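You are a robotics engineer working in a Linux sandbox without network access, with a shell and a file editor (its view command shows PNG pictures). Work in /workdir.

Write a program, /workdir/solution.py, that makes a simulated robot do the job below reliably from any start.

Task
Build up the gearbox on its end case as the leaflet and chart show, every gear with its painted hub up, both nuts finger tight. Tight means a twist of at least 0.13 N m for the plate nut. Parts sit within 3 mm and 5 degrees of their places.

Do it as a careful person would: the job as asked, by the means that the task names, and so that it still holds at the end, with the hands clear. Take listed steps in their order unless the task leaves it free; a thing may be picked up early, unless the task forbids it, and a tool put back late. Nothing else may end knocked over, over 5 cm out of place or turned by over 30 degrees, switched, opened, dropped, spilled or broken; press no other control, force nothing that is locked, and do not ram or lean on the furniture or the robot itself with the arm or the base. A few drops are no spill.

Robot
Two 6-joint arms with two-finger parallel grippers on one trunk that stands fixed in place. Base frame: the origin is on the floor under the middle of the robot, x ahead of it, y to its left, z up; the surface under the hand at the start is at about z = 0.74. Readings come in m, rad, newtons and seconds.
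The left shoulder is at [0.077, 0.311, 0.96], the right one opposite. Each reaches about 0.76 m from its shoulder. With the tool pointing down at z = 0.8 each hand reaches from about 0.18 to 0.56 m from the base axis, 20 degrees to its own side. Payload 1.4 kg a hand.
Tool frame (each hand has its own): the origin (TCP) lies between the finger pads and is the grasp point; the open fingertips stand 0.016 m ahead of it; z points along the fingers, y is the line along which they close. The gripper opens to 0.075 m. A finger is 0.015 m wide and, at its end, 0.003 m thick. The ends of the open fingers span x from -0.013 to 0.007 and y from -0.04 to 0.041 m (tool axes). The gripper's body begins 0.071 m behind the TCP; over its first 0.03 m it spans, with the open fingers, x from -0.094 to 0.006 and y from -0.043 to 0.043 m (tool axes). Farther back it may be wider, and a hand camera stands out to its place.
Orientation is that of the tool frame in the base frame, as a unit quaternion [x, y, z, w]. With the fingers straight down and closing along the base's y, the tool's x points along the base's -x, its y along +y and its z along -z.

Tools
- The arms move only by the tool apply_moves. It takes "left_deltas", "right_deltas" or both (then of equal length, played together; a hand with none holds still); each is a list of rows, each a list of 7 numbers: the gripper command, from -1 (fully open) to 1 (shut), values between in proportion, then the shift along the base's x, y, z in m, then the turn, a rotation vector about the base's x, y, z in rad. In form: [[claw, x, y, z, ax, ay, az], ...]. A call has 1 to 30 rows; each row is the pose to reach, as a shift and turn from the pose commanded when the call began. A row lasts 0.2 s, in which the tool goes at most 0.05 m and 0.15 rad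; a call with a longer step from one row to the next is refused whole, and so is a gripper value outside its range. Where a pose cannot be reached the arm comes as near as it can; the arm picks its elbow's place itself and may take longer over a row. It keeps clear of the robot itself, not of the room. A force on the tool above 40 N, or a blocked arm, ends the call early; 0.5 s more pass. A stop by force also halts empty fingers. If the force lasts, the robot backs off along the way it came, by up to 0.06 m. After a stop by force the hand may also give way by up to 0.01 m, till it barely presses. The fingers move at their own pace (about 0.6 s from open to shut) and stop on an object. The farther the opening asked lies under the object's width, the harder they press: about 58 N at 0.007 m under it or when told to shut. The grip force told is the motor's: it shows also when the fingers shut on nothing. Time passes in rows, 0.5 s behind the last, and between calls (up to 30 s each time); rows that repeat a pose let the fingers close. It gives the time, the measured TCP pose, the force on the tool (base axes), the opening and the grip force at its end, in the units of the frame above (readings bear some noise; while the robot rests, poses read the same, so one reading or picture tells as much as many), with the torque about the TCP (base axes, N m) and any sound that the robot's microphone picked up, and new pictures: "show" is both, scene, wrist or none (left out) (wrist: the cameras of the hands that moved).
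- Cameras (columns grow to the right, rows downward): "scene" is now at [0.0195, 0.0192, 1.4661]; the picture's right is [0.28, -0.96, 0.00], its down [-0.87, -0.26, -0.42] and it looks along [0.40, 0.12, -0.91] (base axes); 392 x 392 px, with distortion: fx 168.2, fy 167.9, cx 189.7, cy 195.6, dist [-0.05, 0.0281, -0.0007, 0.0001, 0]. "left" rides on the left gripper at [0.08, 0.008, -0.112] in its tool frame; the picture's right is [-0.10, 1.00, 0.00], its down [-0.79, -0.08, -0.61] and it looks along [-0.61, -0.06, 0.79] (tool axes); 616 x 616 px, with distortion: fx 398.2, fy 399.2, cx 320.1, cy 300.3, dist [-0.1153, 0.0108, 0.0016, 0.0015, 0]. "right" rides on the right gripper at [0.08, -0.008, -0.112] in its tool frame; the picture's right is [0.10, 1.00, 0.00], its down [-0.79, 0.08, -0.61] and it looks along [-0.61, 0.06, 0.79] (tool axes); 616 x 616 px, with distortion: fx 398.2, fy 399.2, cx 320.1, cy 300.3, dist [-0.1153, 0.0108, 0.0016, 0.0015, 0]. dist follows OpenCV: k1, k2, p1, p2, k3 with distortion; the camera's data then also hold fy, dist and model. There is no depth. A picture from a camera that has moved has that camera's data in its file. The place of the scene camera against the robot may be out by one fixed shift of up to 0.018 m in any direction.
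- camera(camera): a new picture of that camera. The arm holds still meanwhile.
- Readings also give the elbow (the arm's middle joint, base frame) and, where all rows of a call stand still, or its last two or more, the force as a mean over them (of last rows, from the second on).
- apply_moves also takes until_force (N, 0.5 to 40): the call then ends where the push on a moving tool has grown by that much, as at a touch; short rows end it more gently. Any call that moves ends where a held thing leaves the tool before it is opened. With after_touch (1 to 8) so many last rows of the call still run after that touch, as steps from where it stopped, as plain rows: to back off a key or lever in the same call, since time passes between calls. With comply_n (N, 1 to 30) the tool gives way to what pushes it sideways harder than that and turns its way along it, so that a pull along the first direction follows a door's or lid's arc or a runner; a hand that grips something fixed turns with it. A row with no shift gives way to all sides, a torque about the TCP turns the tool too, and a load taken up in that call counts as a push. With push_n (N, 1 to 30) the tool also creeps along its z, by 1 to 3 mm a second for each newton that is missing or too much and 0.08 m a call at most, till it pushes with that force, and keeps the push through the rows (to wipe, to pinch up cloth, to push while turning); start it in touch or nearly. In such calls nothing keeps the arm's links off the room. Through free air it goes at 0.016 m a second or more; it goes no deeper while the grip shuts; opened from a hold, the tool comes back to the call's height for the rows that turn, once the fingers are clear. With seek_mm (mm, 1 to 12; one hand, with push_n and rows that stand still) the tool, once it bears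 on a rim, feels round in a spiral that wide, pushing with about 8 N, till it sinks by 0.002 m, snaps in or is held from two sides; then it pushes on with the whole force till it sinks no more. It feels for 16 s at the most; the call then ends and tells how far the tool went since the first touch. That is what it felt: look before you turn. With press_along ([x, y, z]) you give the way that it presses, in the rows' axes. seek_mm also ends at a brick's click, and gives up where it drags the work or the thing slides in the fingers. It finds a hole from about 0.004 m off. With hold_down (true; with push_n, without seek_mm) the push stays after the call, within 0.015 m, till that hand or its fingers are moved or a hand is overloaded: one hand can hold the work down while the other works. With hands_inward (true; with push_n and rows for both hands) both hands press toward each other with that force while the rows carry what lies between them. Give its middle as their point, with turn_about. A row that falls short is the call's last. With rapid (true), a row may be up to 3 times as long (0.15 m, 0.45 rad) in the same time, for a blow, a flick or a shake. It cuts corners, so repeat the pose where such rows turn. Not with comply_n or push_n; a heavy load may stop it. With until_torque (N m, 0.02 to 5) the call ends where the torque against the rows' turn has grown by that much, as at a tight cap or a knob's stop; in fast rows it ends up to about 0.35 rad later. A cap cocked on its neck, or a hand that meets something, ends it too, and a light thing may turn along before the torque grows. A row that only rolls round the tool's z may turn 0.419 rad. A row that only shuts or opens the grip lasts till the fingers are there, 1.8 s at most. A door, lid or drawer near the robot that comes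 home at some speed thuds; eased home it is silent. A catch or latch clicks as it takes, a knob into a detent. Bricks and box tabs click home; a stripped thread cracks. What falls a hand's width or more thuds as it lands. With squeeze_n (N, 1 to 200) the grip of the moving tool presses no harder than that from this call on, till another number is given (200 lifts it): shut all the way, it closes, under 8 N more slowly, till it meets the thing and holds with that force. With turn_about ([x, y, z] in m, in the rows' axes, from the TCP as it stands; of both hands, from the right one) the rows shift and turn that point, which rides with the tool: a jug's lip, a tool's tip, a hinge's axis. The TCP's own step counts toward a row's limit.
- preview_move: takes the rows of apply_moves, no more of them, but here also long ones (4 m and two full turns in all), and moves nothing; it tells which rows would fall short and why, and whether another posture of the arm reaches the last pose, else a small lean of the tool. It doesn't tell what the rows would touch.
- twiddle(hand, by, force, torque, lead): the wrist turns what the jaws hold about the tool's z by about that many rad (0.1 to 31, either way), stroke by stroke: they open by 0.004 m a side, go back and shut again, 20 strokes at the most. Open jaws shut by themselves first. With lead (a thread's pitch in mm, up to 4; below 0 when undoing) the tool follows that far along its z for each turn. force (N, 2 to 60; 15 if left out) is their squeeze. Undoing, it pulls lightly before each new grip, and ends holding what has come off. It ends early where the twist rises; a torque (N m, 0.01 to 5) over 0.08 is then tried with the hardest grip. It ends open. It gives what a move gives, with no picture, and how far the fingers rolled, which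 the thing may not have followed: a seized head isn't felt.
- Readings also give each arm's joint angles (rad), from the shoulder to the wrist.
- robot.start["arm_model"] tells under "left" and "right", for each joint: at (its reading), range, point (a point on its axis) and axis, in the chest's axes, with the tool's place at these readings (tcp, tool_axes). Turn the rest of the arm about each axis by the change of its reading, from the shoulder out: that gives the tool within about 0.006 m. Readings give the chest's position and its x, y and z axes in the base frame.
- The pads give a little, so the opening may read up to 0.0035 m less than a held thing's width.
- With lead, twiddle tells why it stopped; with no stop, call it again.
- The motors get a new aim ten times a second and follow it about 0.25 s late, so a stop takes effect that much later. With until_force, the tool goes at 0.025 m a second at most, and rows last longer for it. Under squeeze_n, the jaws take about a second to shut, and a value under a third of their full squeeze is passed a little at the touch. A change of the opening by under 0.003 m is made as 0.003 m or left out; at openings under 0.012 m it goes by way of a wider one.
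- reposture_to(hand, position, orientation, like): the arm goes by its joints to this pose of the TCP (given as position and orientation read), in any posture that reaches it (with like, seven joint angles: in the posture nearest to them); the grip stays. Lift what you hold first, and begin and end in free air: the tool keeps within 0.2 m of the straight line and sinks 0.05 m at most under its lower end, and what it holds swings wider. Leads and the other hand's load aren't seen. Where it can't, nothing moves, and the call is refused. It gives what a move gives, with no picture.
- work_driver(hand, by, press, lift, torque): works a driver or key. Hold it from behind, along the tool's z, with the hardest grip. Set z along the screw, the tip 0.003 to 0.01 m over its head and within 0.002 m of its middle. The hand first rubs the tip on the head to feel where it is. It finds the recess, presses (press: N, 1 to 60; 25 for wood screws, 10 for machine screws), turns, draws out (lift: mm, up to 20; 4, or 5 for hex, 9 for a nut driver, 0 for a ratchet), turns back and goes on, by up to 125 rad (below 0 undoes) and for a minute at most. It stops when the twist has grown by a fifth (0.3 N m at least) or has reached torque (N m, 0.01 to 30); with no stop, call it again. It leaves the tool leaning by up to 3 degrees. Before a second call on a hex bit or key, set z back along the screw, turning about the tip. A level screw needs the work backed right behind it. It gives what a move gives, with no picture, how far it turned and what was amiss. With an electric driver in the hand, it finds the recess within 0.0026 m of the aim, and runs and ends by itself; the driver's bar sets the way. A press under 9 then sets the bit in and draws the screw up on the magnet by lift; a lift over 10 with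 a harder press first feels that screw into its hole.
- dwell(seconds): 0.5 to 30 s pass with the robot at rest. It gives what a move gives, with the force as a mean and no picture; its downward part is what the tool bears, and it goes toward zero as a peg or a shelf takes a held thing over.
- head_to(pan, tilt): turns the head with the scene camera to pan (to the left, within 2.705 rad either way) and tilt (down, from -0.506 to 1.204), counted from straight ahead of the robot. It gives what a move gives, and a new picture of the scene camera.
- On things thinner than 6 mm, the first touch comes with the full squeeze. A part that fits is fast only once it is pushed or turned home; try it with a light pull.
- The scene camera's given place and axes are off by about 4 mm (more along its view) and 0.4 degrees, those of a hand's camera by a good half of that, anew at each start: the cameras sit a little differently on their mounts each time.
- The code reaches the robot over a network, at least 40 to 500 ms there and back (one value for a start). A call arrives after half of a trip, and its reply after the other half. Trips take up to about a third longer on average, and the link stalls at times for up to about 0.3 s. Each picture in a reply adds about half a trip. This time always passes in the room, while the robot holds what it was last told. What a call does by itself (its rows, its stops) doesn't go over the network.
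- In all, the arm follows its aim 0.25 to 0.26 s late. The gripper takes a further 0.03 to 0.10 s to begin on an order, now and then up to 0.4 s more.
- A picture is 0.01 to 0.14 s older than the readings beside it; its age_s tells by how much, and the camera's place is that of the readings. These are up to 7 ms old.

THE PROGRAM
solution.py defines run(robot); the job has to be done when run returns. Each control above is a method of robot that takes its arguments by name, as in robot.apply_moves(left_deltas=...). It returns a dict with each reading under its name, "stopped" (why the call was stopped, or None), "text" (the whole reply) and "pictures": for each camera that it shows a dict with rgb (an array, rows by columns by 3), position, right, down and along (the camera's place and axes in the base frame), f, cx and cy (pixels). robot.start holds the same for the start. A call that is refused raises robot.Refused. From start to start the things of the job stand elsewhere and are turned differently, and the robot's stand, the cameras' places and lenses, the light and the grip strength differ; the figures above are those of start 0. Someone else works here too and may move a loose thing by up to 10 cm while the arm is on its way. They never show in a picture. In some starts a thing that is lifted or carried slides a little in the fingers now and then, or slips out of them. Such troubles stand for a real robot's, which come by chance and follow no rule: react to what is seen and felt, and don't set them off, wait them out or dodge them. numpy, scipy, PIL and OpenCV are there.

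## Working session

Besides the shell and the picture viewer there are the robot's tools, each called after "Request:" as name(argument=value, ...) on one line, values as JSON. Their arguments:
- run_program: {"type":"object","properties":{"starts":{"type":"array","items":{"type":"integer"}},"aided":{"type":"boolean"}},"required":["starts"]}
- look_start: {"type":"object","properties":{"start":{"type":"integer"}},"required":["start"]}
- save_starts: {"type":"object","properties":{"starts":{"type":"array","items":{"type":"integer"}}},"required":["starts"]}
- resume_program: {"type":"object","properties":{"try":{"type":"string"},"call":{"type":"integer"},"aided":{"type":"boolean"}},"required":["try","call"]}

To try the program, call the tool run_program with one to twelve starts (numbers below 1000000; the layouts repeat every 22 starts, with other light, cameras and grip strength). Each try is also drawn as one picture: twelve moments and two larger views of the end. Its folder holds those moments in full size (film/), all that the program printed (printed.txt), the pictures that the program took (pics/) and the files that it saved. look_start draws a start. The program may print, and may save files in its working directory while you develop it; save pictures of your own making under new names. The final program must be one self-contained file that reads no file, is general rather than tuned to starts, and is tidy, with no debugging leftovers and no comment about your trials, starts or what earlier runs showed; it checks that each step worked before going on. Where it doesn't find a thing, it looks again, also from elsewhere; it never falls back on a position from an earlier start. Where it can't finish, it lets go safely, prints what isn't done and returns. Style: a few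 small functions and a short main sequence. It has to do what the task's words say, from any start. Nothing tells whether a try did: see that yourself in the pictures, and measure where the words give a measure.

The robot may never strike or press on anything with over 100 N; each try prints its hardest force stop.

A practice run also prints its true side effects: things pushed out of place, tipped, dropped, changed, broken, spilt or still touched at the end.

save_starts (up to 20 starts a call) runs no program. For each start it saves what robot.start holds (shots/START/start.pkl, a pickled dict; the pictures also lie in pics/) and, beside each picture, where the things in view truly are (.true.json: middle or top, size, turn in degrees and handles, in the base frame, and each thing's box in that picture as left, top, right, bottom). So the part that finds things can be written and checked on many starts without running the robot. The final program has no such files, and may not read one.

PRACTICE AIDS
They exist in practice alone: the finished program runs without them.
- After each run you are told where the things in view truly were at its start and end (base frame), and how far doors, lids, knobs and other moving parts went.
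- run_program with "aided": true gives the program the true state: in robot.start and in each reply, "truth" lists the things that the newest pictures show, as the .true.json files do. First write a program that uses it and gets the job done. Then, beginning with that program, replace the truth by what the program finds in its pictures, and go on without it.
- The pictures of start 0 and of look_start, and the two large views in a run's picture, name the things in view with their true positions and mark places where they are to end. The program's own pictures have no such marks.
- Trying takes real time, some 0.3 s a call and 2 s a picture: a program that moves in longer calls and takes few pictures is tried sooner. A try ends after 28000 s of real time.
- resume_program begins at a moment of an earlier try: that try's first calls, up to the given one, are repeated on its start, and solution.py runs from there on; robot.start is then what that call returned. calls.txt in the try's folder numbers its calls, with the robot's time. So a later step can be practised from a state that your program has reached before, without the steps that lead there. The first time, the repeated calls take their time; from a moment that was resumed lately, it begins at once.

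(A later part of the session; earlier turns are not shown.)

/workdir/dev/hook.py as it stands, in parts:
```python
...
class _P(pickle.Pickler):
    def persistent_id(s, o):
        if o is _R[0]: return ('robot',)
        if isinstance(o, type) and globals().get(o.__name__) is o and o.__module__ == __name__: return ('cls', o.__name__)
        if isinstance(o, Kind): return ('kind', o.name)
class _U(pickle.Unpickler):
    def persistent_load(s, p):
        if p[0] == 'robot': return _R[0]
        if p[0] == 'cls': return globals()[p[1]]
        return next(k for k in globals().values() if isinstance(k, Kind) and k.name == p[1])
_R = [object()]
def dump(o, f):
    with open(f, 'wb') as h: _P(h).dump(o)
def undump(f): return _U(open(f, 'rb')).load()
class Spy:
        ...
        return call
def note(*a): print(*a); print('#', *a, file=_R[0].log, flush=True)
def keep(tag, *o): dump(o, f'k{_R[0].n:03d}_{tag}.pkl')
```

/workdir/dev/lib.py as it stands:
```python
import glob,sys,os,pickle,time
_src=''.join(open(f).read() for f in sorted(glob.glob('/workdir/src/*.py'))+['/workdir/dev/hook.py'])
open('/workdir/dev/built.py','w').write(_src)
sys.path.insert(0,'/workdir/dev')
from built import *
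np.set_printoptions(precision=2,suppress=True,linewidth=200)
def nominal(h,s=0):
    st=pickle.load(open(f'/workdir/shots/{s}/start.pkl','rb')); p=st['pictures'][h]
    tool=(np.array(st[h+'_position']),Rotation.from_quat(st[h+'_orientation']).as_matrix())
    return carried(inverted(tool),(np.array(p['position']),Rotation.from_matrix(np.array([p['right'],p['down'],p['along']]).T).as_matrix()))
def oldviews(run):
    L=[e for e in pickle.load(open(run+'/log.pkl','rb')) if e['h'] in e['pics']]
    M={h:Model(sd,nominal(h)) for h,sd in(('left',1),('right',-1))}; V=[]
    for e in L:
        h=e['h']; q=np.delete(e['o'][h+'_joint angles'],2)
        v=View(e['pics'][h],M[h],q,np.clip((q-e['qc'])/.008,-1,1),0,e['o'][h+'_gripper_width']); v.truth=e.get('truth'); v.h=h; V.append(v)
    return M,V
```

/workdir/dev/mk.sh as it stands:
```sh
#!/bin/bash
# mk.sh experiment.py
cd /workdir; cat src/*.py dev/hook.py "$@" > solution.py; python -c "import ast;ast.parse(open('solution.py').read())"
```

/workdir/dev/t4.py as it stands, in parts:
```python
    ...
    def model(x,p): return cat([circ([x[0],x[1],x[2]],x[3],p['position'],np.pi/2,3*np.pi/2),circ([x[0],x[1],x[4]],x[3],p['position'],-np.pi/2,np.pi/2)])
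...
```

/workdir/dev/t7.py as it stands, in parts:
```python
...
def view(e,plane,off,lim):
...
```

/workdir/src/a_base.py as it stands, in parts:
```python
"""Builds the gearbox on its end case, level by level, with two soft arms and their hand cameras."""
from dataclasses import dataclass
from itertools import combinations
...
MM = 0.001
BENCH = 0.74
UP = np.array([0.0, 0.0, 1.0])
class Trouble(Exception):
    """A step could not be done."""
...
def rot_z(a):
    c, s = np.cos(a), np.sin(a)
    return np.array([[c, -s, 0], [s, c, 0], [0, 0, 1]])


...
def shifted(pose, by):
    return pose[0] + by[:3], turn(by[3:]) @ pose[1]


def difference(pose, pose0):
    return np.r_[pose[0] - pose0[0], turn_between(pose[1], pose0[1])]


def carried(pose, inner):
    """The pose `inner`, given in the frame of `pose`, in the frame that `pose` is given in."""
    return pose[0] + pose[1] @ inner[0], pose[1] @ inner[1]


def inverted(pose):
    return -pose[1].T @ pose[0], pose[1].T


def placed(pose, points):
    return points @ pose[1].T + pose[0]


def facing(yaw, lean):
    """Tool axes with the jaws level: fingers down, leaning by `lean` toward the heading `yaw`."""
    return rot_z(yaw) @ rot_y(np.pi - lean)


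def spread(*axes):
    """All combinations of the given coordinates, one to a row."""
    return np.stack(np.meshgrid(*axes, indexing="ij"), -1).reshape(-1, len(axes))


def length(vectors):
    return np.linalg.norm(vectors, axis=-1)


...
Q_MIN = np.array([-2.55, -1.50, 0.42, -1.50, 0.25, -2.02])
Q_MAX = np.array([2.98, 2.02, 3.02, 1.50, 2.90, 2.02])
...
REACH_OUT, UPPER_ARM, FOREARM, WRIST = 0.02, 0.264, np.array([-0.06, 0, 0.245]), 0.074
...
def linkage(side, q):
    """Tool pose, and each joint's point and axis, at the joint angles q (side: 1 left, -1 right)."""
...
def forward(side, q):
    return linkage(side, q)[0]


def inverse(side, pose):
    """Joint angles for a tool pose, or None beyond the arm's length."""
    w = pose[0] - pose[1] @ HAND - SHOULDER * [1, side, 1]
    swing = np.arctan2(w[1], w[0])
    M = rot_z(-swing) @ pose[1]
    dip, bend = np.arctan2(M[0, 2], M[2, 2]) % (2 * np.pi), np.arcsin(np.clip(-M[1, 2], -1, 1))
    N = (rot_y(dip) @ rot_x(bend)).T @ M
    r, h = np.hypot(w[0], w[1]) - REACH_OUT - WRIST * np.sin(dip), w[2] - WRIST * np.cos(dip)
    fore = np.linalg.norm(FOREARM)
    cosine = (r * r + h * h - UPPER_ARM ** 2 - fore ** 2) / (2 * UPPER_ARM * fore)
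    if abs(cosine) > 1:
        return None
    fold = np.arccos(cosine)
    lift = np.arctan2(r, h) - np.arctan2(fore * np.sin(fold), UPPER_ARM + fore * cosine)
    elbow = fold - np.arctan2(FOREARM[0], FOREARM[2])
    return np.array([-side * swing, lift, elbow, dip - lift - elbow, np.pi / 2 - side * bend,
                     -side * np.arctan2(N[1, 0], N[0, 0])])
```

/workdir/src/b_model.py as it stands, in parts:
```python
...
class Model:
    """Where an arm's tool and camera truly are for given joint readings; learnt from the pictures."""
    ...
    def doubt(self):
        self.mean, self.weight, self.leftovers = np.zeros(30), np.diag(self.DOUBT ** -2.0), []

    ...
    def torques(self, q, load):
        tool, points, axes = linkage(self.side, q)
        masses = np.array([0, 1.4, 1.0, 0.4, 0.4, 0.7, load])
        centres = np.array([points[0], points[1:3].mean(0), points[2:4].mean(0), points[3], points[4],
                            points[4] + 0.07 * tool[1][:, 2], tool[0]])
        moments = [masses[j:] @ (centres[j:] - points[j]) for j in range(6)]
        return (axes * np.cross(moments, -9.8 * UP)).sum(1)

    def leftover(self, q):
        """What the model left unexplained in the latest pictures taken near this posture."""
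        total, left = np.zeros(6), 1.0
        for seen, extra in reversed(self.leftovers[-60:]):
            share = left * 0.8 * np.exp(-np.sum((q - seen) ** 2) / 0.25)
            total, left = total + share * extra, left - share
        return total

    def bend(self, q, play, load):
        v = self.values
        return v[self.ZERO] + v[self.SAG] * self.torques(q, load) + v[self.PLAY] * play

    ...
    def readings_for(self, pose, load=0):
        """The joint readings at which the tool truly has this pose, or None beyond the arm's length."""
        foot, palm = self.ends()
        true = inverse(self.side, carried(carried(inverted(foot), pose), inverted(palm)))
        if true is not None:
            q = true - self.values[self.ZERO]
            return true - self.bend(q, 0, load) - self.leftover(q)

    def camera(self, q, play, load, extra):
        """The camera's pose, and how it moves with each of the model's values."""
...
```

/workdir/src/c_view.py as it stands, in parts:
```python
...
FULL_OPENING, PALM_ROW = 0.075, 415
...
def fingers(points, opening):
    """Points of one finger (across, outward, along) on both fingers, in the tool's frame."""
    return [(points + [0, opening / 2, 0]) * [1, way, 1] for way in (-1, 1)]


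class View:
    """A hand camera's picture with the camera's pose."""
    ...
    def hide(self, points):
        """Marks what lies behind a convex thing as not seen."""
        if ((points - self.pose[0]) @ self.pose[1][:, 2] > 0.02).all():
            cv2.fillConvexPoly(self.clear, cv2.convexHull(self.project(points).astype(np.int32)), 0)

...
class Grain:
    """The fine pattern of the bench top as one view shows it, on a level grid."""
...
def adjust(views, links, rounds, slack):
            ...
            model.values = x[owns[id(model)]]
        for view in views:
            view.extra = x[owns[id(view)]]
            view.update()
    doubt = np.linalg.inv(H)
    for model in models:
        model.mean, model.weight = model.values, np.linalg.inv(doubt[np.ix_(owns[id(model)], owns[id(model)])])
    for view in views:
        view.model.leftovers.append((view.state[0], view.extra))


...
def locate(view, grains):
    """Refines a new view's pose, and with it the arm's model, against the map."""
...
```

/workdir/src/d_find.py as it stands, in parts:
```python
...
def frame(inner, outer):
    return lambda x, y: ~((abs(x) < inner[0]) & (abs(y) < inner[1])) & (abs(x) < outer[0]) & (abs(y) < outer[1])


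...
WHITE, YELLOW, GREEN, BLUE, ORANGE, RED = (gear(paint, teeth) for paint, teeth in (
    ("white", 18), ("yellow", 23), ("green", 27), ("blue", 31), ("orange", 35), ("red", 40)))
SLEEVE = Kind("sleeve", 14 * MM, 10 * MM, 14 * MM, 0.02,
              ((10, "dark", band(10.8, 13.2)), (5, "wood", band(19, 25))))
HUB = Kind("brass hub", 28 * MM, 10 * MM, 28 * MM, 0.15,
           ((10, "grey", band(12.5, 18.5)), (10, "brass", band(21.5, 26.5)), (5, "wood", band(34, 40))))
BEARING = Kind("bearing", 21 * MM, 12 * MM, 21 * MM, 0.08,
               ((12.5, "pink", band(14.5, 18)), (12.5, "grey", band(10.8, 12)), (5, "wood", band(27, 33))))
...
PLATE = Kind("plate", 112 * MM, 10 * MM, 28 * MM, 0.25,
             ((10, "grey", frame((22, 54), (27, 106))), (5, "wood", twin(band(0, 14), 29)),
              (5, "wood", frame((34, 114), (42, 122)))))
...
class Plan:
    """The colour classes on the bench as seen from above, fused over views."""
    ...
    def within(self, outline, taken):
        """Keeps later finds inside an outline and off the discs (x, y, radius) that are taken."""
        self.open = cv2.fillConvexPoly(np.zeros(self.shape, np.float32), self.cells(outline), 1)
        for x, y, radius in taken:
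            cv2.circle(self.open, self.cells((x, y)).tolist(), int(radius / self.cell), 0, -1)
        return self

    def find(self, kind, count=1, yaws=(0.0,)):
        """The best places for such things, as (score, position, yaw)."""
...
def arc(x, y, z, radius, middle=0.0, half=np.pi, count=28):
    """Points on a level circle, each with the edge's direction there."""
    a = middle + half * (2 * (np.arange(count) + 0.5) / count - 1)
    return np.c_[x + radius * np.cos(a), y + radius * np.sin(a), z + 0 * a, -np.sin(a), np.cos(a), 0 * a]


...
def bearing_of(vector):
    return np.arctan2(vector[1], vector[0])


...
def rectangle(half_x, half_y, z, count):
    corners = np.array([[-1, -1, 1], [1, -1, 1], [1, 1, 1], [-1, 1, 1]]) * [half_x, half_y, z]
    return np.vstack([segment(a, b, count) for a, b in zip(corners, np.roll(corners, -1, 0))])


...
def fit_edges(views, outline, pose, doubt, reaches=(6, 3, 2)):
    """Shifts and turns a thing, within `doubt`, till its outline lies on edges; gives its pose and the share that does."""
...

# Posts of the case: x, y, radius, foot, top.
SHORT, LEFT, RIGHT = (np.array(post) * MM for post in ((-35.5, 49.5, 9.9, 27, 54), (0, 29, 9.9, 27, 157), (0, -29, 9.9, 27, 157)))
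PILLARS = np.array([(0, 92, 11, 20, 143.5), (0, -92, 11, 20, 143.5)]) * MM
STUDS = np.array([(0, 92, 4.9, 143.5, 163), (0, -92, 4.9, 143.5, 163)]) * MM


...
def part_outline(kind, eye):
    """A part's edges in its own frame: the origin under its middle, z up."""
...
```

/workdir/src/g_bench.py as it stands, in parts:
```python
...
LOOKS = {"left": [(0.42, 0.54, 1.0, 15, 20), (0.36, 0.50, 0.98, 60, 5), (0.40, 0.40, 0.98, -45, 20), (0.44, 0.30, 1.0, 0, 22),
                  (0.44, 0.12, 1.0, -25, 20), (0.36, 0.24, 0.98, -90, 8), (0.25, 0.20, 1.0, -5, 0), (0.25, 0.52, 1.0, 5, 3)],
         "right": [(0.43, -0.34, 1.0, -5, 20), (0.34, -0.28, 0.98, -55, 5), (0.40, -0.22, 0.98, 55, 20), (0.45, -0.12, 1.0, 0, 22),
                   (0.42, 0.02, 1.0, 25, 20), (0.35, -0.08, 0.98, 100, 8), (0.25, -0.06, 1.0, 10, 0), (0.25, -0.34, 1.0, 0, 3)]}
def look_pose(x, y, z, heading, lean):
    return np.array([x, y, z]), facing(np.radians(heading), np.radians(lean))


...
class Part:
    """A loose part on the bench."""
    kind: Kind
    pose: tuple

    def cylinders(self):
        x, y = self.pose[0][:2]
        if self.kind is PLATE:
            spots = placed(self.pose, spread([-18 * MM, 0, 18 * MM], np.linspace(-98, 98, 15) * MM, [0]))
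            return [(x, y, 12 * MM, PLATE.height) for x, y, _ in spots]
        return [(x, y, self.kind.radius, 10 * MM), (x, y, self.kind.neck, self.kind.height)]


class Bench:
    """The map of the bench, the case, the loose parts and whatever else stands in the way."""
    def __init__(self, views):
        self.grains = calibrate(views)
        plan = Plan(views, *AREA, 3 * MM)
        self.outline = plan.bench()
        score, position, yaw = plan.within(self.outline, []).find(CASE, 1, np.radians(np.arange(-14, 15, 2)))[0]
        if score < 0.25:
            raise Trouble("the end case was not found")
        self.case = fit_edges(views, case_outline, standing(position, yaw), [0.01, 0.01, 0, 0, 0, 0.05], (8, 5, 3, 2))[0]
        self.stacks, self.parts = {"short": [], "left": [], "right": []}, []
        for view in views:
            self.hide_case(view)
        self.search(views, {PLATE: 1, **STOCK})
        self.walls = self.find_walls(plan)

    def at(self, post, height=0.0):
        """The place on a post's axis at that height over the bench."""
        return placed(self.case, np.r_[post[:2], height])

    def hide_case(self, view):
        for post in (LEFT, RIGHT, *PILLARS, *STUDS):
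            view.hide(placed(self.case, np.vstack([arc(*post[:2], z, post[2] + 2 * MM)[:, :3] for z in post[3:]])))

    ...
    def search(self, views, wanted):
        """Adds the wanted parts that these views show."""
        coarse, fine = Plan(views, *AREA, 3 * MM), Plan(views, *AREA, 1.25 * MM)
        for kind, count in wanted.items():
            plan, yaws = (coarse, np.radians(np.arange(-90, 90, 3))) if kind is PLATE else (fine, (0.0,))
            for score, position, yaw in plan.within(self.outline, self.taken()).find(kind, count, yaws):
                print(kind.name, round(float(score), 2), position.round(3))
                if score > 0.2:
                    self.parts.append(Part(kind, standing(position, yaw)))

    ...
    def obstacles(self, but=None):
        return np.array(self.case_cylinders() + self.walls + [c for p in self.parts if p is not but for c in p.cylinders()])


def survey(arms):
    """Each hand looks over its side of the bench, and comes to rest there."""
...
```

View /workdir/pics/top.png

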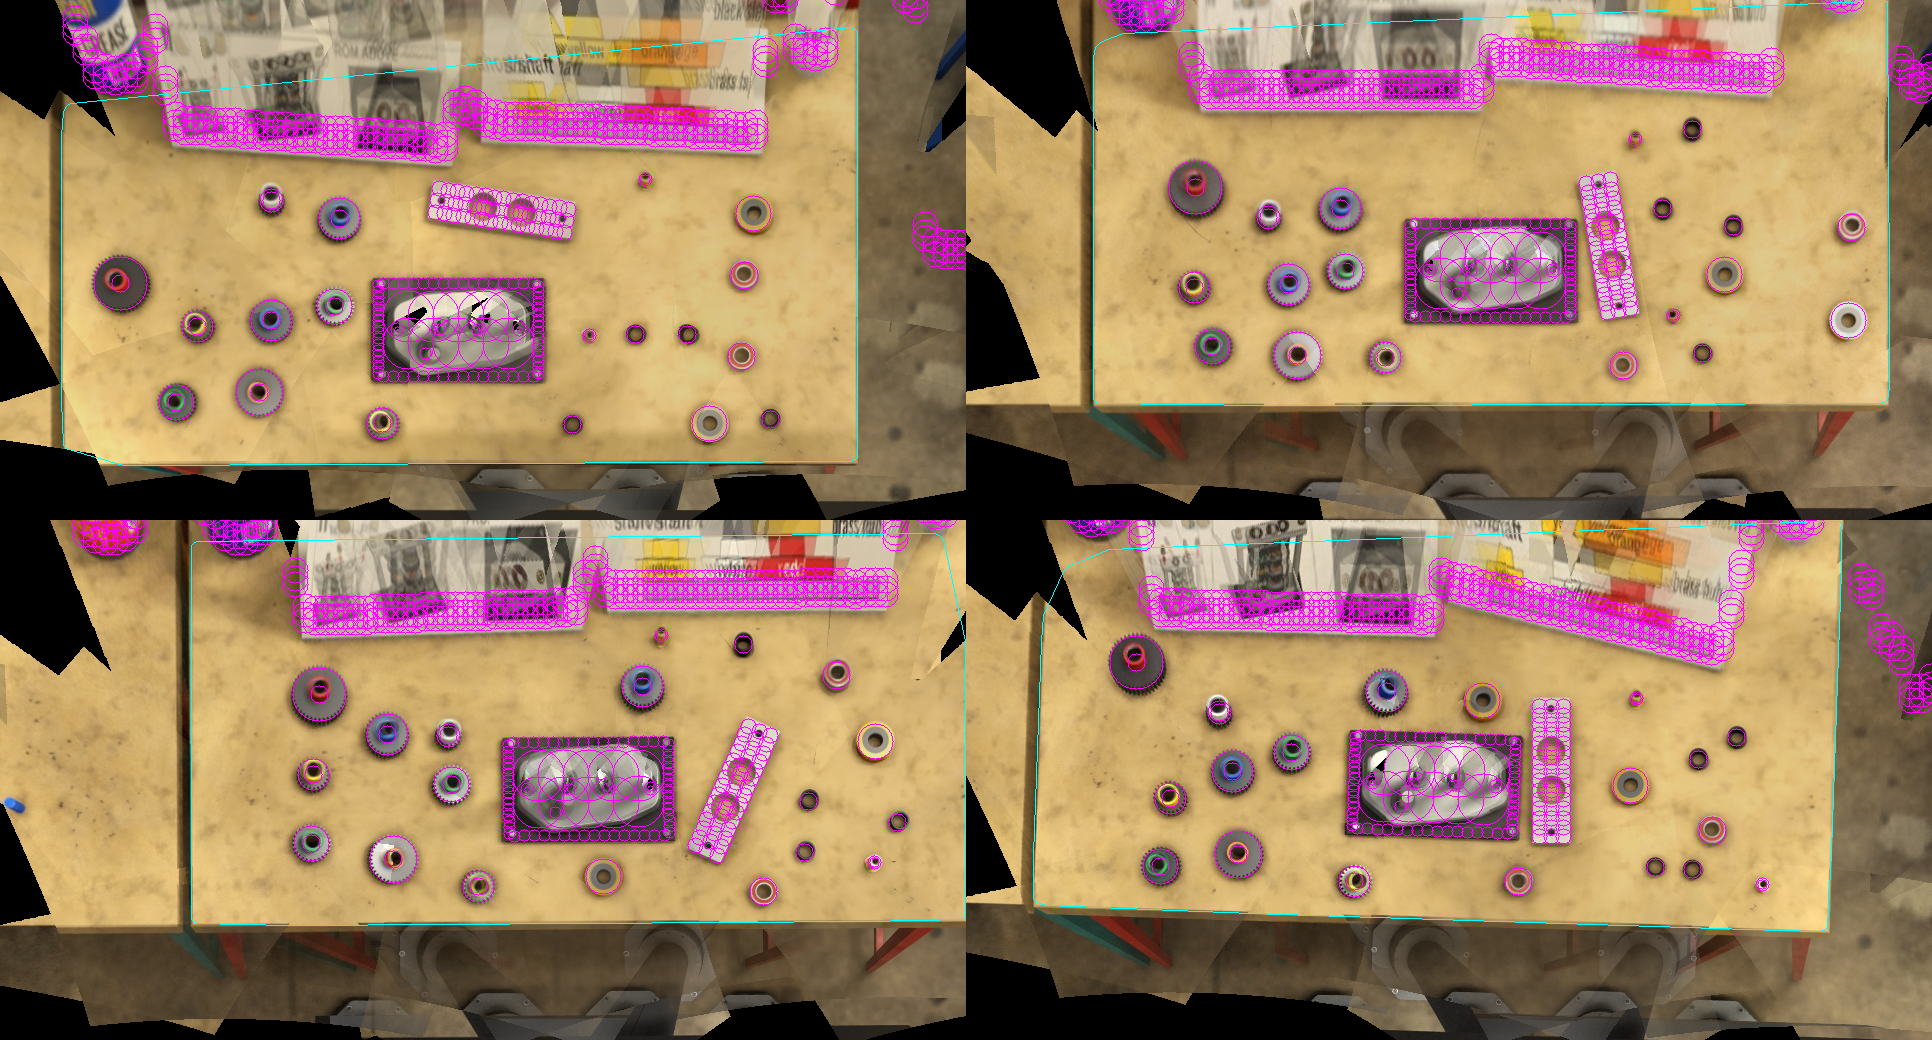

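```bash
cd /workdir && df -h /workdir | tail -1 && rm -f runs/009_*/k018_views.pkl && python - <<'E'
import re
def sub(f,a,b):
    s=open(f).read(); assert a in s,(f,a); open(f,'w').write(s.replace(a,b))
sub('src/a_base.py','''    """Joint angles for a tool pose, or None beyond the arm's length."""''','''    """Joint angles for a tool pose; beyond the arm's length, those of the stretched arm."""''')
sub('src/a_base.py','''    cosine = (r * r + h * h - UPPER_ARM ** 2 - fore ** 2) / (2 * UPPER_ARM * fore)
    if abs(cosine) > 1:
        return None
    fold = np.arccos(cosine)
''','''    cosine = min((r * r + h * h - UPPER_ARM ** 2 - fore ** 2) / (2 * UPPER_ARM * fore), 0.99)
    fold = np.arccos(cosine)
''')
sub('src/a_base.py','''def inverse(''','''def slack(q):
    """How far the joints are from the nearest end of their ranges."""
    return np.minimum(q - Q_MIN, Q_MAX - q).min()


def inverse(''')
sub('src/b_model.py','''        """The joint readings at which the tool truly has this pose, or None beyond the arm's length."""''','''        """The joint readings at which the tool truly has this pose."""''')
sub('src/b_model.py','''        if true is not None:
            q = true - self.values[self.ZERO]
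            return true - self.bend(q, 0, load) - self.leftover(q)''','''        q = true - self.values[self.ZERO]
        return true - self.bend(q, 0, load) - self.leftover(q)''')
sub('src/b_model.py','''        total, left = np.zeros(6), 1.0
        for seen, extra in reversed(self.leftovers[-60:]):
            share = left * 0.8 * np.exp(-np.sum((q - seen) ** 2) / 0.25)
            total, left = total + share * extra, left - share
        return total
''','''        seen, extras = self.leftovers[:, :6], self.leftovers[:, 6:]
        near = 0.8 * np.exp(-np.sum((q - seen) ** 2, 1) / 0.25)
        return near * np.cumprod(1 - near) / (1 - near) @ extras
''')
sub('src/b_model.py','np.diag(self.DOUBT ** -2.0), []','np.diag(self.DOUBT ** -2.0), np.zeros((0, 12))')
sub('src/c_view.py','view.model.leftovers.append((view.state[0], view.extra))','view.model.leftovers = np.vstack([np.r_[view.state[0], view.extra], view.model.leftovers])')
sub('src/d_find.py','''SHORT, LEFT, RIGHT = (np.array(post) * MM for post in ((-35.5, 49.5, 9.9, 27, 54), (0, 29, 9.9, 27, 157), (0, -29, 9.9, 27, 157)))
PILLARS = np.array([(0, 92, 11, 20, 143.5), (0, -92, 11, 20, 143.5)]) * MM
STUDS = np.array([(0, 92, 4.9, 143.5, 163), (0, -92, 4.9, 143.5, 163)]) * MM
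''','''def post(*sizes):
    return Post(*np.array(sizes) * MM)


SHORT, LEFT, RIGHT = post(-35.5, 49.5, 9.9, 27, 54), post(0, 29, 9.9, 27, 157), post(0, -29, 9.9, 27, 157)
PILLARS = [post(0, y, 11, 20, 143.5) for y in (92, -92)]
STUDS = [post(0, y, 4.9, 153.5, 163) for y in (92, -92)]
''')
sub('src/d_find.py','# Posts of the case: x, y, radius, foot, top.\n','Post = namedtuple("Post", "x y radius foot top")\n\n\n')
sub('src/a_base.py','from dataclasses','from collections import namedtuple\nfrom dataclasses')
E
cat > src/e_arm.py <<'E'
# ---------------------------------------------------------------- moving an arm

STIFFNESS = np.array([80, 80, 80, 10, 10, 10.0])
SETTLING = np.array([0, 3, 5, 0, 0, 0]) * 1e-3


class Arm:
    """One arm: it keeps track of its commanded angles and moves to true poses."""

    def __init__(self, robot, hand):
        self.robot, self.hand, self.side = robot, hand, 1 if hand == "left" else -1
        start, picture = robot.start, robot.start["pictures"][hand]
        tool = np.array(start[hand + "_position"]), Rotation.from_quat(start[hand + "_orientation"]).as_matrix()
        axes = Rotation.from_matrix(np.array([picture[k] for k in ("right", "down", "along")]).T).as_matrix()
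        self.model = Model(self.side, carried(inverted(tool), (np.array(picture["position"]), axes)))
        self.gap, self.held, self.view, self.bias = FULL_OPENING, None, None, np.zeros(6)
        self.read(start)
        self.aim, self.adrift = self.q, True

    def read(self, reply):
        self.q, self.opening = np.delete(reply[self.hand + "_joint angles"], 2), reply[self.hand + "_gripper_width"]
        self.reply = reply

    def load(self):
        return self.held.kind.mass if self.held else 0.0

    def state(self):
        return self.q, np.clip((self.q - self.aim) / 0.008, -1, 1), self.load()

    def tool(self):
        return self.model.tool(*self.state())

    def droop(self, q):
        """How far the joints come to rest from their command."""
        return SETTLING + self.bias + (self.model.torques(q, self.load()) - self.model.torques(q, 0)) / STIFFNESS

    def friction(self, q):
        """How far each joint's command must lead before it moves, signed so that the tool's shares cancel."""
        weight = abs(self.model.torques(q, self.load()))
        return np.array([8, 12 + 1.2 * weight[1], -14 - 1.3 * weight[2], 16, -14, 15]) * 1e-3

    def aim_for(self, pose):
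        """The command that brings the tool to a true pose, or as near as the joints allow."""
        q = self.model.readings_for(pose, self.load())
        return np.clip(q - self.droop(q), Q_MIN + 0.025, Q_MAX - 0.025)

    def play(self, aims, look=False, **options):
        """Commands these angles, a row each; False if the robot stopped or fell short."""
        for first in range(0, len(aims), 30):
            batch, origin = aims[first:first + 30], forward(self.side, self.aim)
            rows = [[1 - 2 * self.gap / FULL_OPENING, *difference(forward(self.side, q), origin)] for q in batch]
            show = "wrist" if look and first + 30 >= len(aims) else "none"
            reply = self.robot.apply_moves(**{self.hand + "_deltas": np.array(rows).tolist()}, show=show, **options)
            self.read(reply)
            done = not reply["stopped"] and "out of reach" not in reply["text"]
            self.aim = batch[-1] if done else self.q - self.droop(self.q)
            self.adrift |= not done or "push_n" in options
            if not done:
                break
        if look:
            shown = reply if show == "wrist" else self.robot.camera(camera=self.hand)
            self.view = View(shown["pictures"][self.hand], self.model, *self.state(), self.opening)
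        return done

    def reposture(self, q):
        """Goes to these angles by a move that sets the command outright."""
        position, R = forward(self.side, q)
        self.read(self.robot.reposture_to(hand=self.hand, position=position.tolist(), like=np.insert(q, 2, 0).tolist(),
                                          orientation=Rotation.from_matrix(R).as_quat().tolist()))
        self.aim, self.adrift = q, False

    def between(self, a, b, stride=0.04):
        """Even steps by the joints, each short enough for a row."""
        for count in range(1, 99):
            aims = np.linspace(a, b, count + 1)
            poses = [forward(self.side, q) for q in aims]
            steps = np.array([difference(*pair) for pair in zip(poses[1:], poses)])
            if length(steps[:, :3]).max() < stride and length(steps[:, 3:]).max() < 0.14:
                return list(aims[1:])

    def through(self, aims):
        """Rows from the present command through these."""
        return [q for a, b in zip([self.aim] + aims, aims) for q in self.between(a, b)]

    def line(self, start, pose, stride):
        """Commands that take the tool straight from one true pose to another."""
        way = difference(pose, start)
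        count = int(max(length(way[:3]) / stride, length(way[3:]) / (4 * stride))) + 1
        return [self.aim_for(shifted(start, way * (k + 1) / count)) for k in range(count)]

    def slide(self, pose, stride=15 * MM, **options):
        return self.play(self.through(self.line(self.tool(), pose, stride)), **options)

    def settle(self, pose, stride=8 * MM, look=False, free=True):
        """Goes straight to a near pose while a fading quiver takes out the joints' friction; gives what it is off by."""
        aims = self.through(self.line(self.tool(), pose, stride))
        aims += aims[-1:] * (len(aims) % 2)
        strengths = np.r_[[1.35] * len(aims), np.repeat(np.linspace(1.25, 0.65, 7), 2), 0]
        quiver = [self.friction(aims[-1]) * strength * (-1) ** (k // 2) for k, strength in enumerate(strengths)]
        if self.play(list(np.array(aims + aims[-1:] * 15) + quiver), look) and free:
            self.bias = self.bias + 0.8 * np.clip(self.q - self.droop(self.q) - self.aim, -0.03, 0.03)
        return difference(self.tool(), pose)

    def grip(self, gap, look=False, **options):
        self.gap = min(gap, FULL_OPENING)
        self.play([self.aim] * 4, look, **options)


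E
cat > src/f_plan.py <<'E'
# ---------------------------------------------------------------- keeping clear, and choosing grips

def finger_points():
    """Points over one finger's inner and outer face."""
    points = []
    for z, back in zip(np.linspace(16, -50, 10), (-4, -12, -21, -30, -39, -52, -72, -94, -94, -94)):
        for x in np.linspace(back, 6, int((6 - back) / 10) + 2):
            points += [(x, 0, z), (x, 3 + (16 - z) * 0.3 * np.interp(x, (back, 0), (0.3 if z > -35 else 1, 1)), z)]
    return np.array(points) * MM


FINGER_SKIN = finger_points()
# Balls that fill the gripper's body, its camera and the wrist: x, y, z, radius.
BODY = np.r_[np.c_[spread(np.linspace(-88, 0, 9), np.linspace(-39, 39, 7), [-68, -86]), np.full(126, 7)],
             [(-44, 0, z, 36) for z in (-115, -140, -166)],
             [(x, y, z, 14) for x, z in ((25, -120), (50, -120), (84, -116), (84, -124)) for y in (-10, 10)]] * MM
LEANS = np.radians([0, 10, 20, 25, 30, 35, 40, 45, 50, 55])


def balls(side, pose, q, gap):
    """The hand and forearm as balls (x, y, z, radius) in the base frame."""
    skin = np.vstack(fingers(FINGER_SKIN, gap))
    elbow, wrist, palm = linkage(side, q)[1][2:5]
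    limb = np.r_[np.linspace(elbow, wrist, 6), [(wrist + palm) / 2]]
    return np.c_[np.r_[placed(pose, np.r_[skin, BODY[:, :3]]), limb], np.r_[np.zeros(len(skin)), BODY[:, 3], [0.042] * 7]]


def clearance(balls, obstacles):
    """The least room between balls and upright cylinders (x, y, radius, top), or between bulky ones and the bench."""
    near = obstacles[cdist(obstacles[:, :2], balls[::9, :2]).min(1) < 0.16]
    beside, above = cdist(balls[:, :2], near[:, :2]) - near[:, 2], balls[:, 2:3] - BENCH - near[:, 3]
    room = np.hypot(np.maximum(beside, 0), np.maximum(above, 0)) + np.minimum(np.maximum(beside, above), 0)
    room = np.minimum(room.min(1, initial=1.0), np.where(balls[:, 3] > 0, balls[:, 2] - BENCH, 1.0))
    return (room - balls[:, 3]).min()


def grip_pose(kind, place, yaw, lean):
    """The tool's pose for taking a part by its neck, the fingertips just over what lies below."""
    R, floor = facing(yaw, lean), kind.height - min(kind.height, 10 * MM)
    corner = place + UP * (floor + 1.5 * MM) - rot_z(yaw)[:, 0] * 4.5 * MM * (1 - lean)
    return corner - R @ [5.5 * MM, 0, 16 * MM], R


def raised(pose, by):
    return pose[0] + UP * by, pose[1]


@dataclass
class Site:
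    """Where a part is taken or left: the hand comes down by `rise`, and may stop short by one of the `falls`."""
    pose: tuple
    obstacles: np.ndarray
    spare: float
    rise: float = 40 * MM
    falls: tuple = (0.0,)


Grip = namedtuple("Grip", "cost arm yaw lean fall")


def strain(arm, pose):
    """How awkward a pose is for the arm."""
    q = arm.model.readings_for(pose)
    return 0.05 / slack(q) + (q[4] - np.pi / 2) ** 2 + 0.1 * q[5] ** 2 if slack(q) > 0.05 else np.inf


def best_grip(arm, kind, site, lean):
    """The best way for an arm to hold a part at a site with this lean; its cost is infinite if there is none."""
    place, tries, best = site.pose[0], [], Grip(np.inf, arm, 0, lean, 0)
    yaws = bearing_of(place - arm.model.shoulder) + np.radians(np.arange(-105, 106, 7.5))
    if kind is PLATE:
        yaws = bearing_of(site.pose[1][:, 1]) + np.array([0, np.pi])
    for yaw in yaws:
        pose = grip_pose(kind, place, yaw, lean)
        tries.append((max(strain(arm, raised(pose, by)) for by in (0, site.rise)) + (lean - 0.4) ** 2, yaw, pose))
    for cost, yaw, pose in sorted(tries, key=lambda t: t[0]):
        for fall in site.falls:
            if cost + 20 * fall + 0.4 < best.cost:
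                low = raised(pose, fall)
                room = clearance(balls(arm.side, low, arm.model.readings_for(low), 2 * kind.neck + site.spare), site.obstacles)
                if room > 3 * MM:
                    best = min(best, Grip(cost + 20 * fall + 4 * MM / min(room, 10 * MM), arm, yaw, lean, fall), key=lambda g: g.cost)
    return best


def route(arm, pose, obstacles):
    """Commands for a way to a pose that rises over everything in between, and the least room along it."""
    start, best = arm.tool(), (-1.0, None)
    for height, draw in spread([0.965, 1.0, 1.04], [0, 0.08, 0.16]):
        tops = []
        for position, R in (start, pose):
            out = (position - arm.model.shoulder) * [1, 1, 0]
            back = min(draw, max(length(out) - 0.35, 0)) * out / length(out)
            tops.append((np.r_[(position - back)[:2], max(height, position[2])], R))
        up, down = arm.line(start, tops[0], 0.035), [arm.aim_for(tops[1])] + arm.line(tops[1], pose, 0.035)
        aims, room = arm.through(up + up[-1:] + down[:1] + down), 20 * MM
        for q in aims:
            tool = arm.model.tool(q + arm.droop(q))
            ends = min(length(tool[0] - end[0]) for end in (start, pose))
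            body = np.vstack([balls(arm.side, tool, q, arm.opening)] + ([arm.held.balls(tool)] if arm.held else []))
            room = min(room, clearance(body, obstacles) + max(0, 20 * MM - ends / 4))
        best = max(best, (room, aims), key=lambda b: b[0])
        if room > 19 * MM:
            break
    return best


E
python - <<'E'
s=open('/workdir/src/g_bench.py').read()
def sub(a,b):
    global s; assert a in s,a; s=s.replace(a,b)
sub('''    """A loose part on the bench."""''','''    """A part with its pose: in the base frame, or in the tool's while it is held."""''')
sub('''        return [(x, y, self.kind.radius, 10 * MM), (x, y, self.kind.neck, self.kind.height)]
''','''        return [(x, y, self.kind.radius, z + 10 * MM), (x, y, self.kind.neck, z + self.kind.height)]

    def hull(self):
        """Points round the part, in its own frame."""
        if self.kind is PLATE:
            return np.vstack([rectangle(28 * MM, 108 * MM, z, 12)[:, :3] for z in (0, PLATE.height)])
        rings = (0, self.kind.radius), (10 * MM, self.kind.radius), (self.kind.height, self.kind.neck)
        return np.vstack([arc(0, 0, z, radius, count=16)[:, :3] for z, radius in rings])

    def balls(self, tool):
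        points = placed(carried(tool, self.pose), self.hull())
        return np.c_[points, np.zeros(len(points))]
''')
sub('''        x, y = self.pose[0][:2]
''','''        x, y, z = self.pose[0] - UP * BENCH
''')
sub("(x, y, 12 * MM, PLATE.height)","(x, y, 12 * MM, z + PLATE.height)")
sub('''        self.stacks, self.parts = {"short": [], "left": [], "right": []}, []
''','''        self.parts, self.built = [], []
''')
sub('''for p in self.parts if p is not but for c in p.cylinders()])
''','''for p in self.parts + self.built if p is not but
                                                              for c in p.cylinders()])

    def seat(self, post):
        """The height at which the next part on a post comes to rest."""
        below = [part for part in self.built if length((part.pose[0] - self.at(post))[:2]) < 5 * MM]
        return post.foot + sum(part.kind.height for part in below)
''')
sub("                print(kind.name, round(float(score), 2), position.round(3))\n","")
open('/workdir/src/g_bench.py','w').write(s)
E
cat > src/h_work.py <<'E'
# ---------------------------------------------------------------- taking and placing parts

HOVER = 12 * MM
ORDER = [(YELLOW, SHORT), (RED, RIGHT), (WHITE, LEFT), (HUB, RIGHT), (SLEEVE, LEFT), (ORANGE, RIGHT), (YELLOW, LEFT),
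         (SLEEVE, RIGHT), (SLEEVE, LEFT), (BLUE, RIGHT), (GREEN, LEFT), (HUB, RIGHT), (SLEEVE, LEFT), (GREEN, RIGHT),
         (BLUE, LEFT), (BEARING, RIGHT), (BEARING, LEFT)]


def travel(arm, bench, pose, but=None):
    if arm.adrift:
        arm.reposture(arm.aim_for(raised(arm.tool(), 10 * MM)))
    arm.bias = np.zeros(6)
    room, aims = route(arm, pose, bench.obstacles(but))
    if room < 19 * MM:
        note('room', room * 1e3)
    if room < 8 * MM:
        raise Trouble(f"the {arm.hand} arm has no free way")
    return arm.play(aims)


def park(arm, bench):
    rest = look_pose(*LOOKS[arm.hand][-1])
    if length(arm.tool()[0] - rest[0]) > 0.04:
        travel(arm, bench, rest)


def orient(arm, bench):
    """Places the arm's newest picture on the map."""
    bench.hide_case(arm.view)
    if arm.held:
        arm.view.hide(placed(carried(arm.view.tool(), arm.held.pose), arm.held.hull()))
    before = arm.view.tool()
    count = locate(arm.view, bench.grains)
    note('   loc', count, difference(arm.view.tool(), before) * 1e3)


def loose_site(bench, part):
    return Site(part.pose, bench.obstacles(part), min(16 * MM, FULL_OPENING - 2 * part.kind.neck))


def post_site(bench, kind, post):
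    seat = bench.seat(post)
    falls = np.arange(0, max(1 * MM, min(56 * MM, post.top - seat - 20 * MM)), 8 * MM)
    return Site((bench.at(post, seat), bench.case[1]), bench.obstacles(), 9 * MM, post.top + HOVER - seat, tuple(falls))


def measure(view, part):
    """Refines a loose part's pose from a close picture; False if it is not there."""
    kind, centre = part.kind, part.pose[0][:2]
    plan = Plan([view], centre - kind.radius - 0.03, centre + kind.radius + 0.03, 0.8 * MM)
    score, position, _ = plan.within(centre + rectangle(8 * MM, 8 * MM, 0, 1)[:, :2], []).find(kind)[0]
    pose, share = fit_edges([view], lambda eye: part_outline(kind, eye), part.pose, [3 * MM, 3 * MM, 0, 0, 0, 0], (9, 5, 3, 2))
    note('   see %.2f' % score, (position - centre) * 1e3, 'edge %.2f' % share, (pose[0] - part.pose[0]) * 1e3)
    part.pose = pose
    return share > 0.4


def pick(bench, part, grip):
    arm, kind = grip.arm, part.kind
    arm.gap = min(2 * kind.neck + 16 * MM, FULL_OPENING)
    hover = raised(grip_pose(kind, part.pose[0], grip.yaw, grip.lean), 40 * MM)
    travel(arm, bench, hover, part)
    off = arm.settle(hover, look=True)
    note('   hover', off * 1e3, 'bias', arm.bias * 1e3)
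    orient(arm, bench)
    if not measure(arm.view, part):
        raise Trouble(f"the {kind.name} is not where it was")
    off = arm.settle(grip_pose(kind, part.pose[0], grip.yaw, grip.lean), free=False)
    arm.grip(0, look=True)
    note('   down', off * 1e3, 'width', arm.opening * 1e3)
    keep('grip', arm.view, part)
    if abs(arm.opening - 2 * kind.neck + 1.5 * MM) > 3 * MM:
        raise Trouble(f"the {kind.name} was not gripped")
    inner = carried(inverted(arm.tool()), part.pose)
    inner[0][1] = 0
    arm.held = Part(kind, inner)
    bench.parts.remove(part)


def holding(arm, place, yaw):
    """The tool's pose at which the held part stands upright at a place, with the jaws across this heading."""
    inner = arm.held.pose
    axis = inner[1][:, 2]
    R = facing(yaw, np.arctan2(-axis[0], -axis[2]))
    return place - R @ inner[0], R


def thread(bench, post, grip):
    arm, kind = grip.arm, grip.arm.held.kind
    seat = bench.seat(post)
    hover = holding(arm, bench.at(post, post.top + HOVER), grip.yaw)
    travel(arm, bench, hover)
    off = arm.settle(hover, look=True)
    note('   hover', off * 1e3, 'bias', arm.bias * 1e3, 'width', arm.opening * 1e3)
    clear = arm.view.clear.copy()
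    orient(arm, bench)
    keep('over', arm.view, arm.held, clear, bench.case, post)
    off = arm.settle(holding(arm, bench.at(post, post.top - 12 * MM), grip.yaw), 3 * MM, free=False)
    note('   on', off * 1e3, arm.reply[arm.hand + '_force'])
    if off[2] > 5 * MM:
        raise Trouble(f"the {kind.name} did not go on its shaft")
    low = holding(arm, bench.at(post, seat + grip.fall), grip.yaw)
    arm.slide(low, 8 * MM)
    note('   low', difference(arm.tool(), low) * 1e3, arm.reply[arm.hand + '_force'])
    arm.held = None
    arm.grip(2 * kind.neck + 9 * MM)
    bench.built.append(Part(kind, (bench.at(post, seat), bench.case[1])))
    arm.slide(hover, look=True)
    keep('after', arm.view, bench.built, bench.case)


def grips(arms, kind, site):
    return [best_grip(arm, kind, site, lean) for arm in arms for lean in LEANS]


def fit(arms, bench, kind, post):
    targets = grips(arms, kind, post_site(bench, kind, post))
    ways = [(take.cost + put.cost, part, take, put) for part in bench.parts if part.kind is kind
            for put in targets if put.cost < np.inf for take in [best_grip(put.arm, kind, loose_site(bench, part), put.lean)]]
    cost, part, take, put = min(ways, key=lambda way: way[0], default=(np.inf,) * 4)
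    if cost == np.inf:
        raise Trouble(f"no way to fit the {kind.name}")
    note(kind.name, take.arm.hand, 'cost %.1f' % cost, np.degrees([take.lean, take.yaw, put.yaw]), 'fall', put.fall * 1e3)
    for arm in arms:
        if arm is not take.arm:
            park(arm, bench)
    pick(bench, part, take)
    thread(bench, post, put)


E
python - <<'E'
s=open('/workdir/dev/hook.py').read()
s=s.replace("def note(*a): print(*a); print('#', *a, file=_R[0].log, flush=True)","""def note(*a):
    if not str(a[0]).startswith('  ') or VERBOSE: print(*a)
    if hasattr(_R[0], 'log'): print('#', *a, file=_R[0].log, flush=True)
VERBOSE = False""")
s=s.replace("        if isinstance(o, Kind): return ('kind', o.name)\n","        if isinstance(o, Kind): return ('kind', o.name)\n        if o is _G[0]: return ('grains', _G[1])\n")
s=s.replace("        if p[0] == 'cls'","""        if p[0] == 'grains':
            if _G[1] != p[1]:
                _G[1] = p[1]; _G[0] = [Grain(v, 1.2e-3) for v in undump(p[1])]
            return _G[0]
        if p[0] == 'cls'""")
s=s.replace("_R = [object()]","_R = [object()]; _G = [object(), None]\ndef keep_map(bench):\n    f = os.path.abspath('map.pkl'); dump([g.view for g in bench.grains], f); _G[:] = bench.grains, f")
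open('/workdir/dev/hook.py','w').write(s)
E
cat > dev/e6.py <<'E'
def run(robot):
    robot=_R[0]=Spy(robot)
    arms=[Arm(robot,h) for h in('left','right')]
    bench=Bench(survey(arms)); keep_map(bench)
    for kind,post in ORDER:
        keep('state',arms,bench)
        fit(arms,bench,kind,post)
    keep('state',arms,bench)
E
dev/mk.sh dev/e6.py
cat > dev/t17.py <<'E'
import sys; sys.path.insert(0,'/workdir/dev')
from lib import *
for r in sys.argv[1:]:
    arms,bench=undump(glob.glob(r+'/k018_state.pkl')[0]); bench.built=[]
    for a in arms:
        a.bias=np.zeros(6)
        if isinstance(a.model.leftovers,list): a.model.leftovers=np.array([np.r_[x] for x in a.model.leftovers[::-1]])
    t=time.time()
    for kind,post in ORDER:
        T=grips(arms,kind,post_site(bench,kind,post))
        ways=[(take.cost+put.cost,part,take,put) for part in bench.parts if part.kind is kind for put in T if put.cost<np.inf for take in [best_grip(put.arm,kind,loose_site(bench,part),put.lean)]]
        b=min(T,key=lambda g:g.cost)
        if not ways: print(kind.name,'NO TARGET'); part=[p for p in bench.parts if p.kind is kind][0]
        else:
            c,part,take,put=min(ways,key=lambda w:w[0])
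            print('%-12s'%kind.name,take.arm.hand[0],'%.1f'%c,np.degrees([take.lean,take.yaw,put.yaw]).round(),put.fall*1e3,'| best put',b.arm.hand[0],'%.1f'%b.cost,np.degrees([b.lean,b.yaw]).round(),b.fall*1e3, '' if c<np.inf else 'src %.1f'%min(g.cost for g in grips(arms,kind,loose_site(bench,part))))
        bench.parts.remove(part); bench.built.append(Part(kind,(bench.at(post,bench.seat(post)),bench.case[1])))
    print(r,time.time()-t)
E
python dev/t17.py runs/009_start{0,8}
```

```text
/dev/vda        252G  2.6G   79G   4% /
yellow gear  l 2.2 [ 50.  26. -30.] 0.0 | best put l 1.4 [55.  8.] 0.0 
red gear     l 2.1 [35. 38.  4.] 40.0 | best put l 1.5 [55. -4.] 8.0 
white gear   l 1.9 [ 35.  12. -17.] 40.0 | best put l 1.3 [ 55. -10.] 16.0 
brass hub    l 2.0 [ 20. -74. -79.] 40.0 | best put l 1.5 [ 20. -79.] 40.0 
sleeve       l 1.7 [ 35. -54. -17.] 32.0 | best put l 1.2 [ 55. -10.] 8.0 
orange gear  l 1.5 [30. 32.  4.] 16.0 | best put l 0.9 [45. -4.] 0.0 
yellow gear  l 1.6 [ 25. -23. -10.] 16.0 | best put l 0.8 [ 40. -10.] 8.0 
sleeve       l 1.3 [ 30. -60.  -4.] 8.0 | best put l 0.8 [30. -4.] 8.0 
sleeve       l 1.2 [ 25. -60. -10.] 8.0 | best put l 0.7 [ 25. -10.] 8.0 
blue gear    l 1.0 [25. 21. -4.] 0.0 | best put l 0.6 [ 30. -11.] 0.0 
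green gear   l 1.1 [ 25.  47. -32.] 0.0 | best put l 0.6 [ 30. -25.] 0.0 
brass hub    r 1.2 [35.  7. 62.] 0.0 | best put l 0.6 [ 25. -56.] 0.0 
sleeve       l 1.3 [ 30. -69. -17.] 8.0 | best put l 0.7 [ 25. -10.] 8.0 
green gear   l 1.0 [ 25.   7. -26.] 0.0 | best put l 0.5 [ 25. -26.] 0.0 
blue gear    l 1.0 [ 25.   2. -17.] 0.0 | best put l 0.5 [ 25. -17.] 0.0 
bearing      l 1.0 [ 35. -59. -19.] 0.0 | best put l 0.5 [ 25. -26.] 0.0 
bearing      r 1.4 [45. 11. 57.] 0.0 | best put l 0.5 [ 30. -32.] 0.0 
runs/009_start0 23.936543226242065
yellow gear  l 1.8 [ 55.  16. -16.] 0.0 | best put l 1.0 [ 55. -16.] 0.0 
red gear     l 2.1 [35. 12. -6.] 40.0 | best put r 1.3 [55. 18.] 16.0 
white gear   l 1.9 [ 35.  -8. -15.] 40.0 | best put l 1.2 [ 55. -15.] 16.0 
brass hub    r 2.0 [ 30. -13.  71.] 40.0 | best put r 1.5 [30. 71.] 40.0 
sleeve       r 2.0 [40. -2.  8.] 24.0 | best put l 1.0 [ 55. -15.] 8.0 
orange gear  l 1.6 [35.  1. -6.] 8.0 | best put r 0.8 [45. 18.] 0.0 
yellow gear  l 1.4 [ 30. -15. -15.] 16.0 | best put l 0.8 [ 40. -15.] 8.0 
sleeve       r 1.2 [ 30. -21.  18.] 8.0 | best put r 0.7 [30. 18.] 8.0 
sleeve       r 1.5 [35. -1.  8.] 8.0 | best put l 0.7 [ 30. -15.] 8.0 
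blue gear    l 1.1 [ 35.   2. -13.] 0.0 | best put r 0.6 [30. 26.] 0.0 
green gear   l 1.1 [ 25. -10. -30.] 0.0 | best put l 0.6 [ 25. -30.] 0.0 
brass hub    r 1.0 [30. 44. 48.] 0.0 | best put r 0.5 [30. 48.] 0.0 
sleeve       r 1.6 [45.  7. 23.] 8.0 | best put l 0.7 [ 30. -30.] 8.0 
green gear   l 1.0 [ 30.  20. -36.] 0.0 | best put r 0.5 [30. 33.] 0.0 
blue gear    r 1.3 [40. 22. 23.] 0.0 | best put l 0.5 [ 30. -30.] 0.0 
bearing      r 1.0 [25. 11. 33.] 0.0 | best put r 0.5 [30. 33.] 0.0 
bearing      r 1.1 [35. -5. 46.] 0.0 | best put l 0.5 [ 30. -30.] 0.0 
runs/009_start8 18.19202995300293
```

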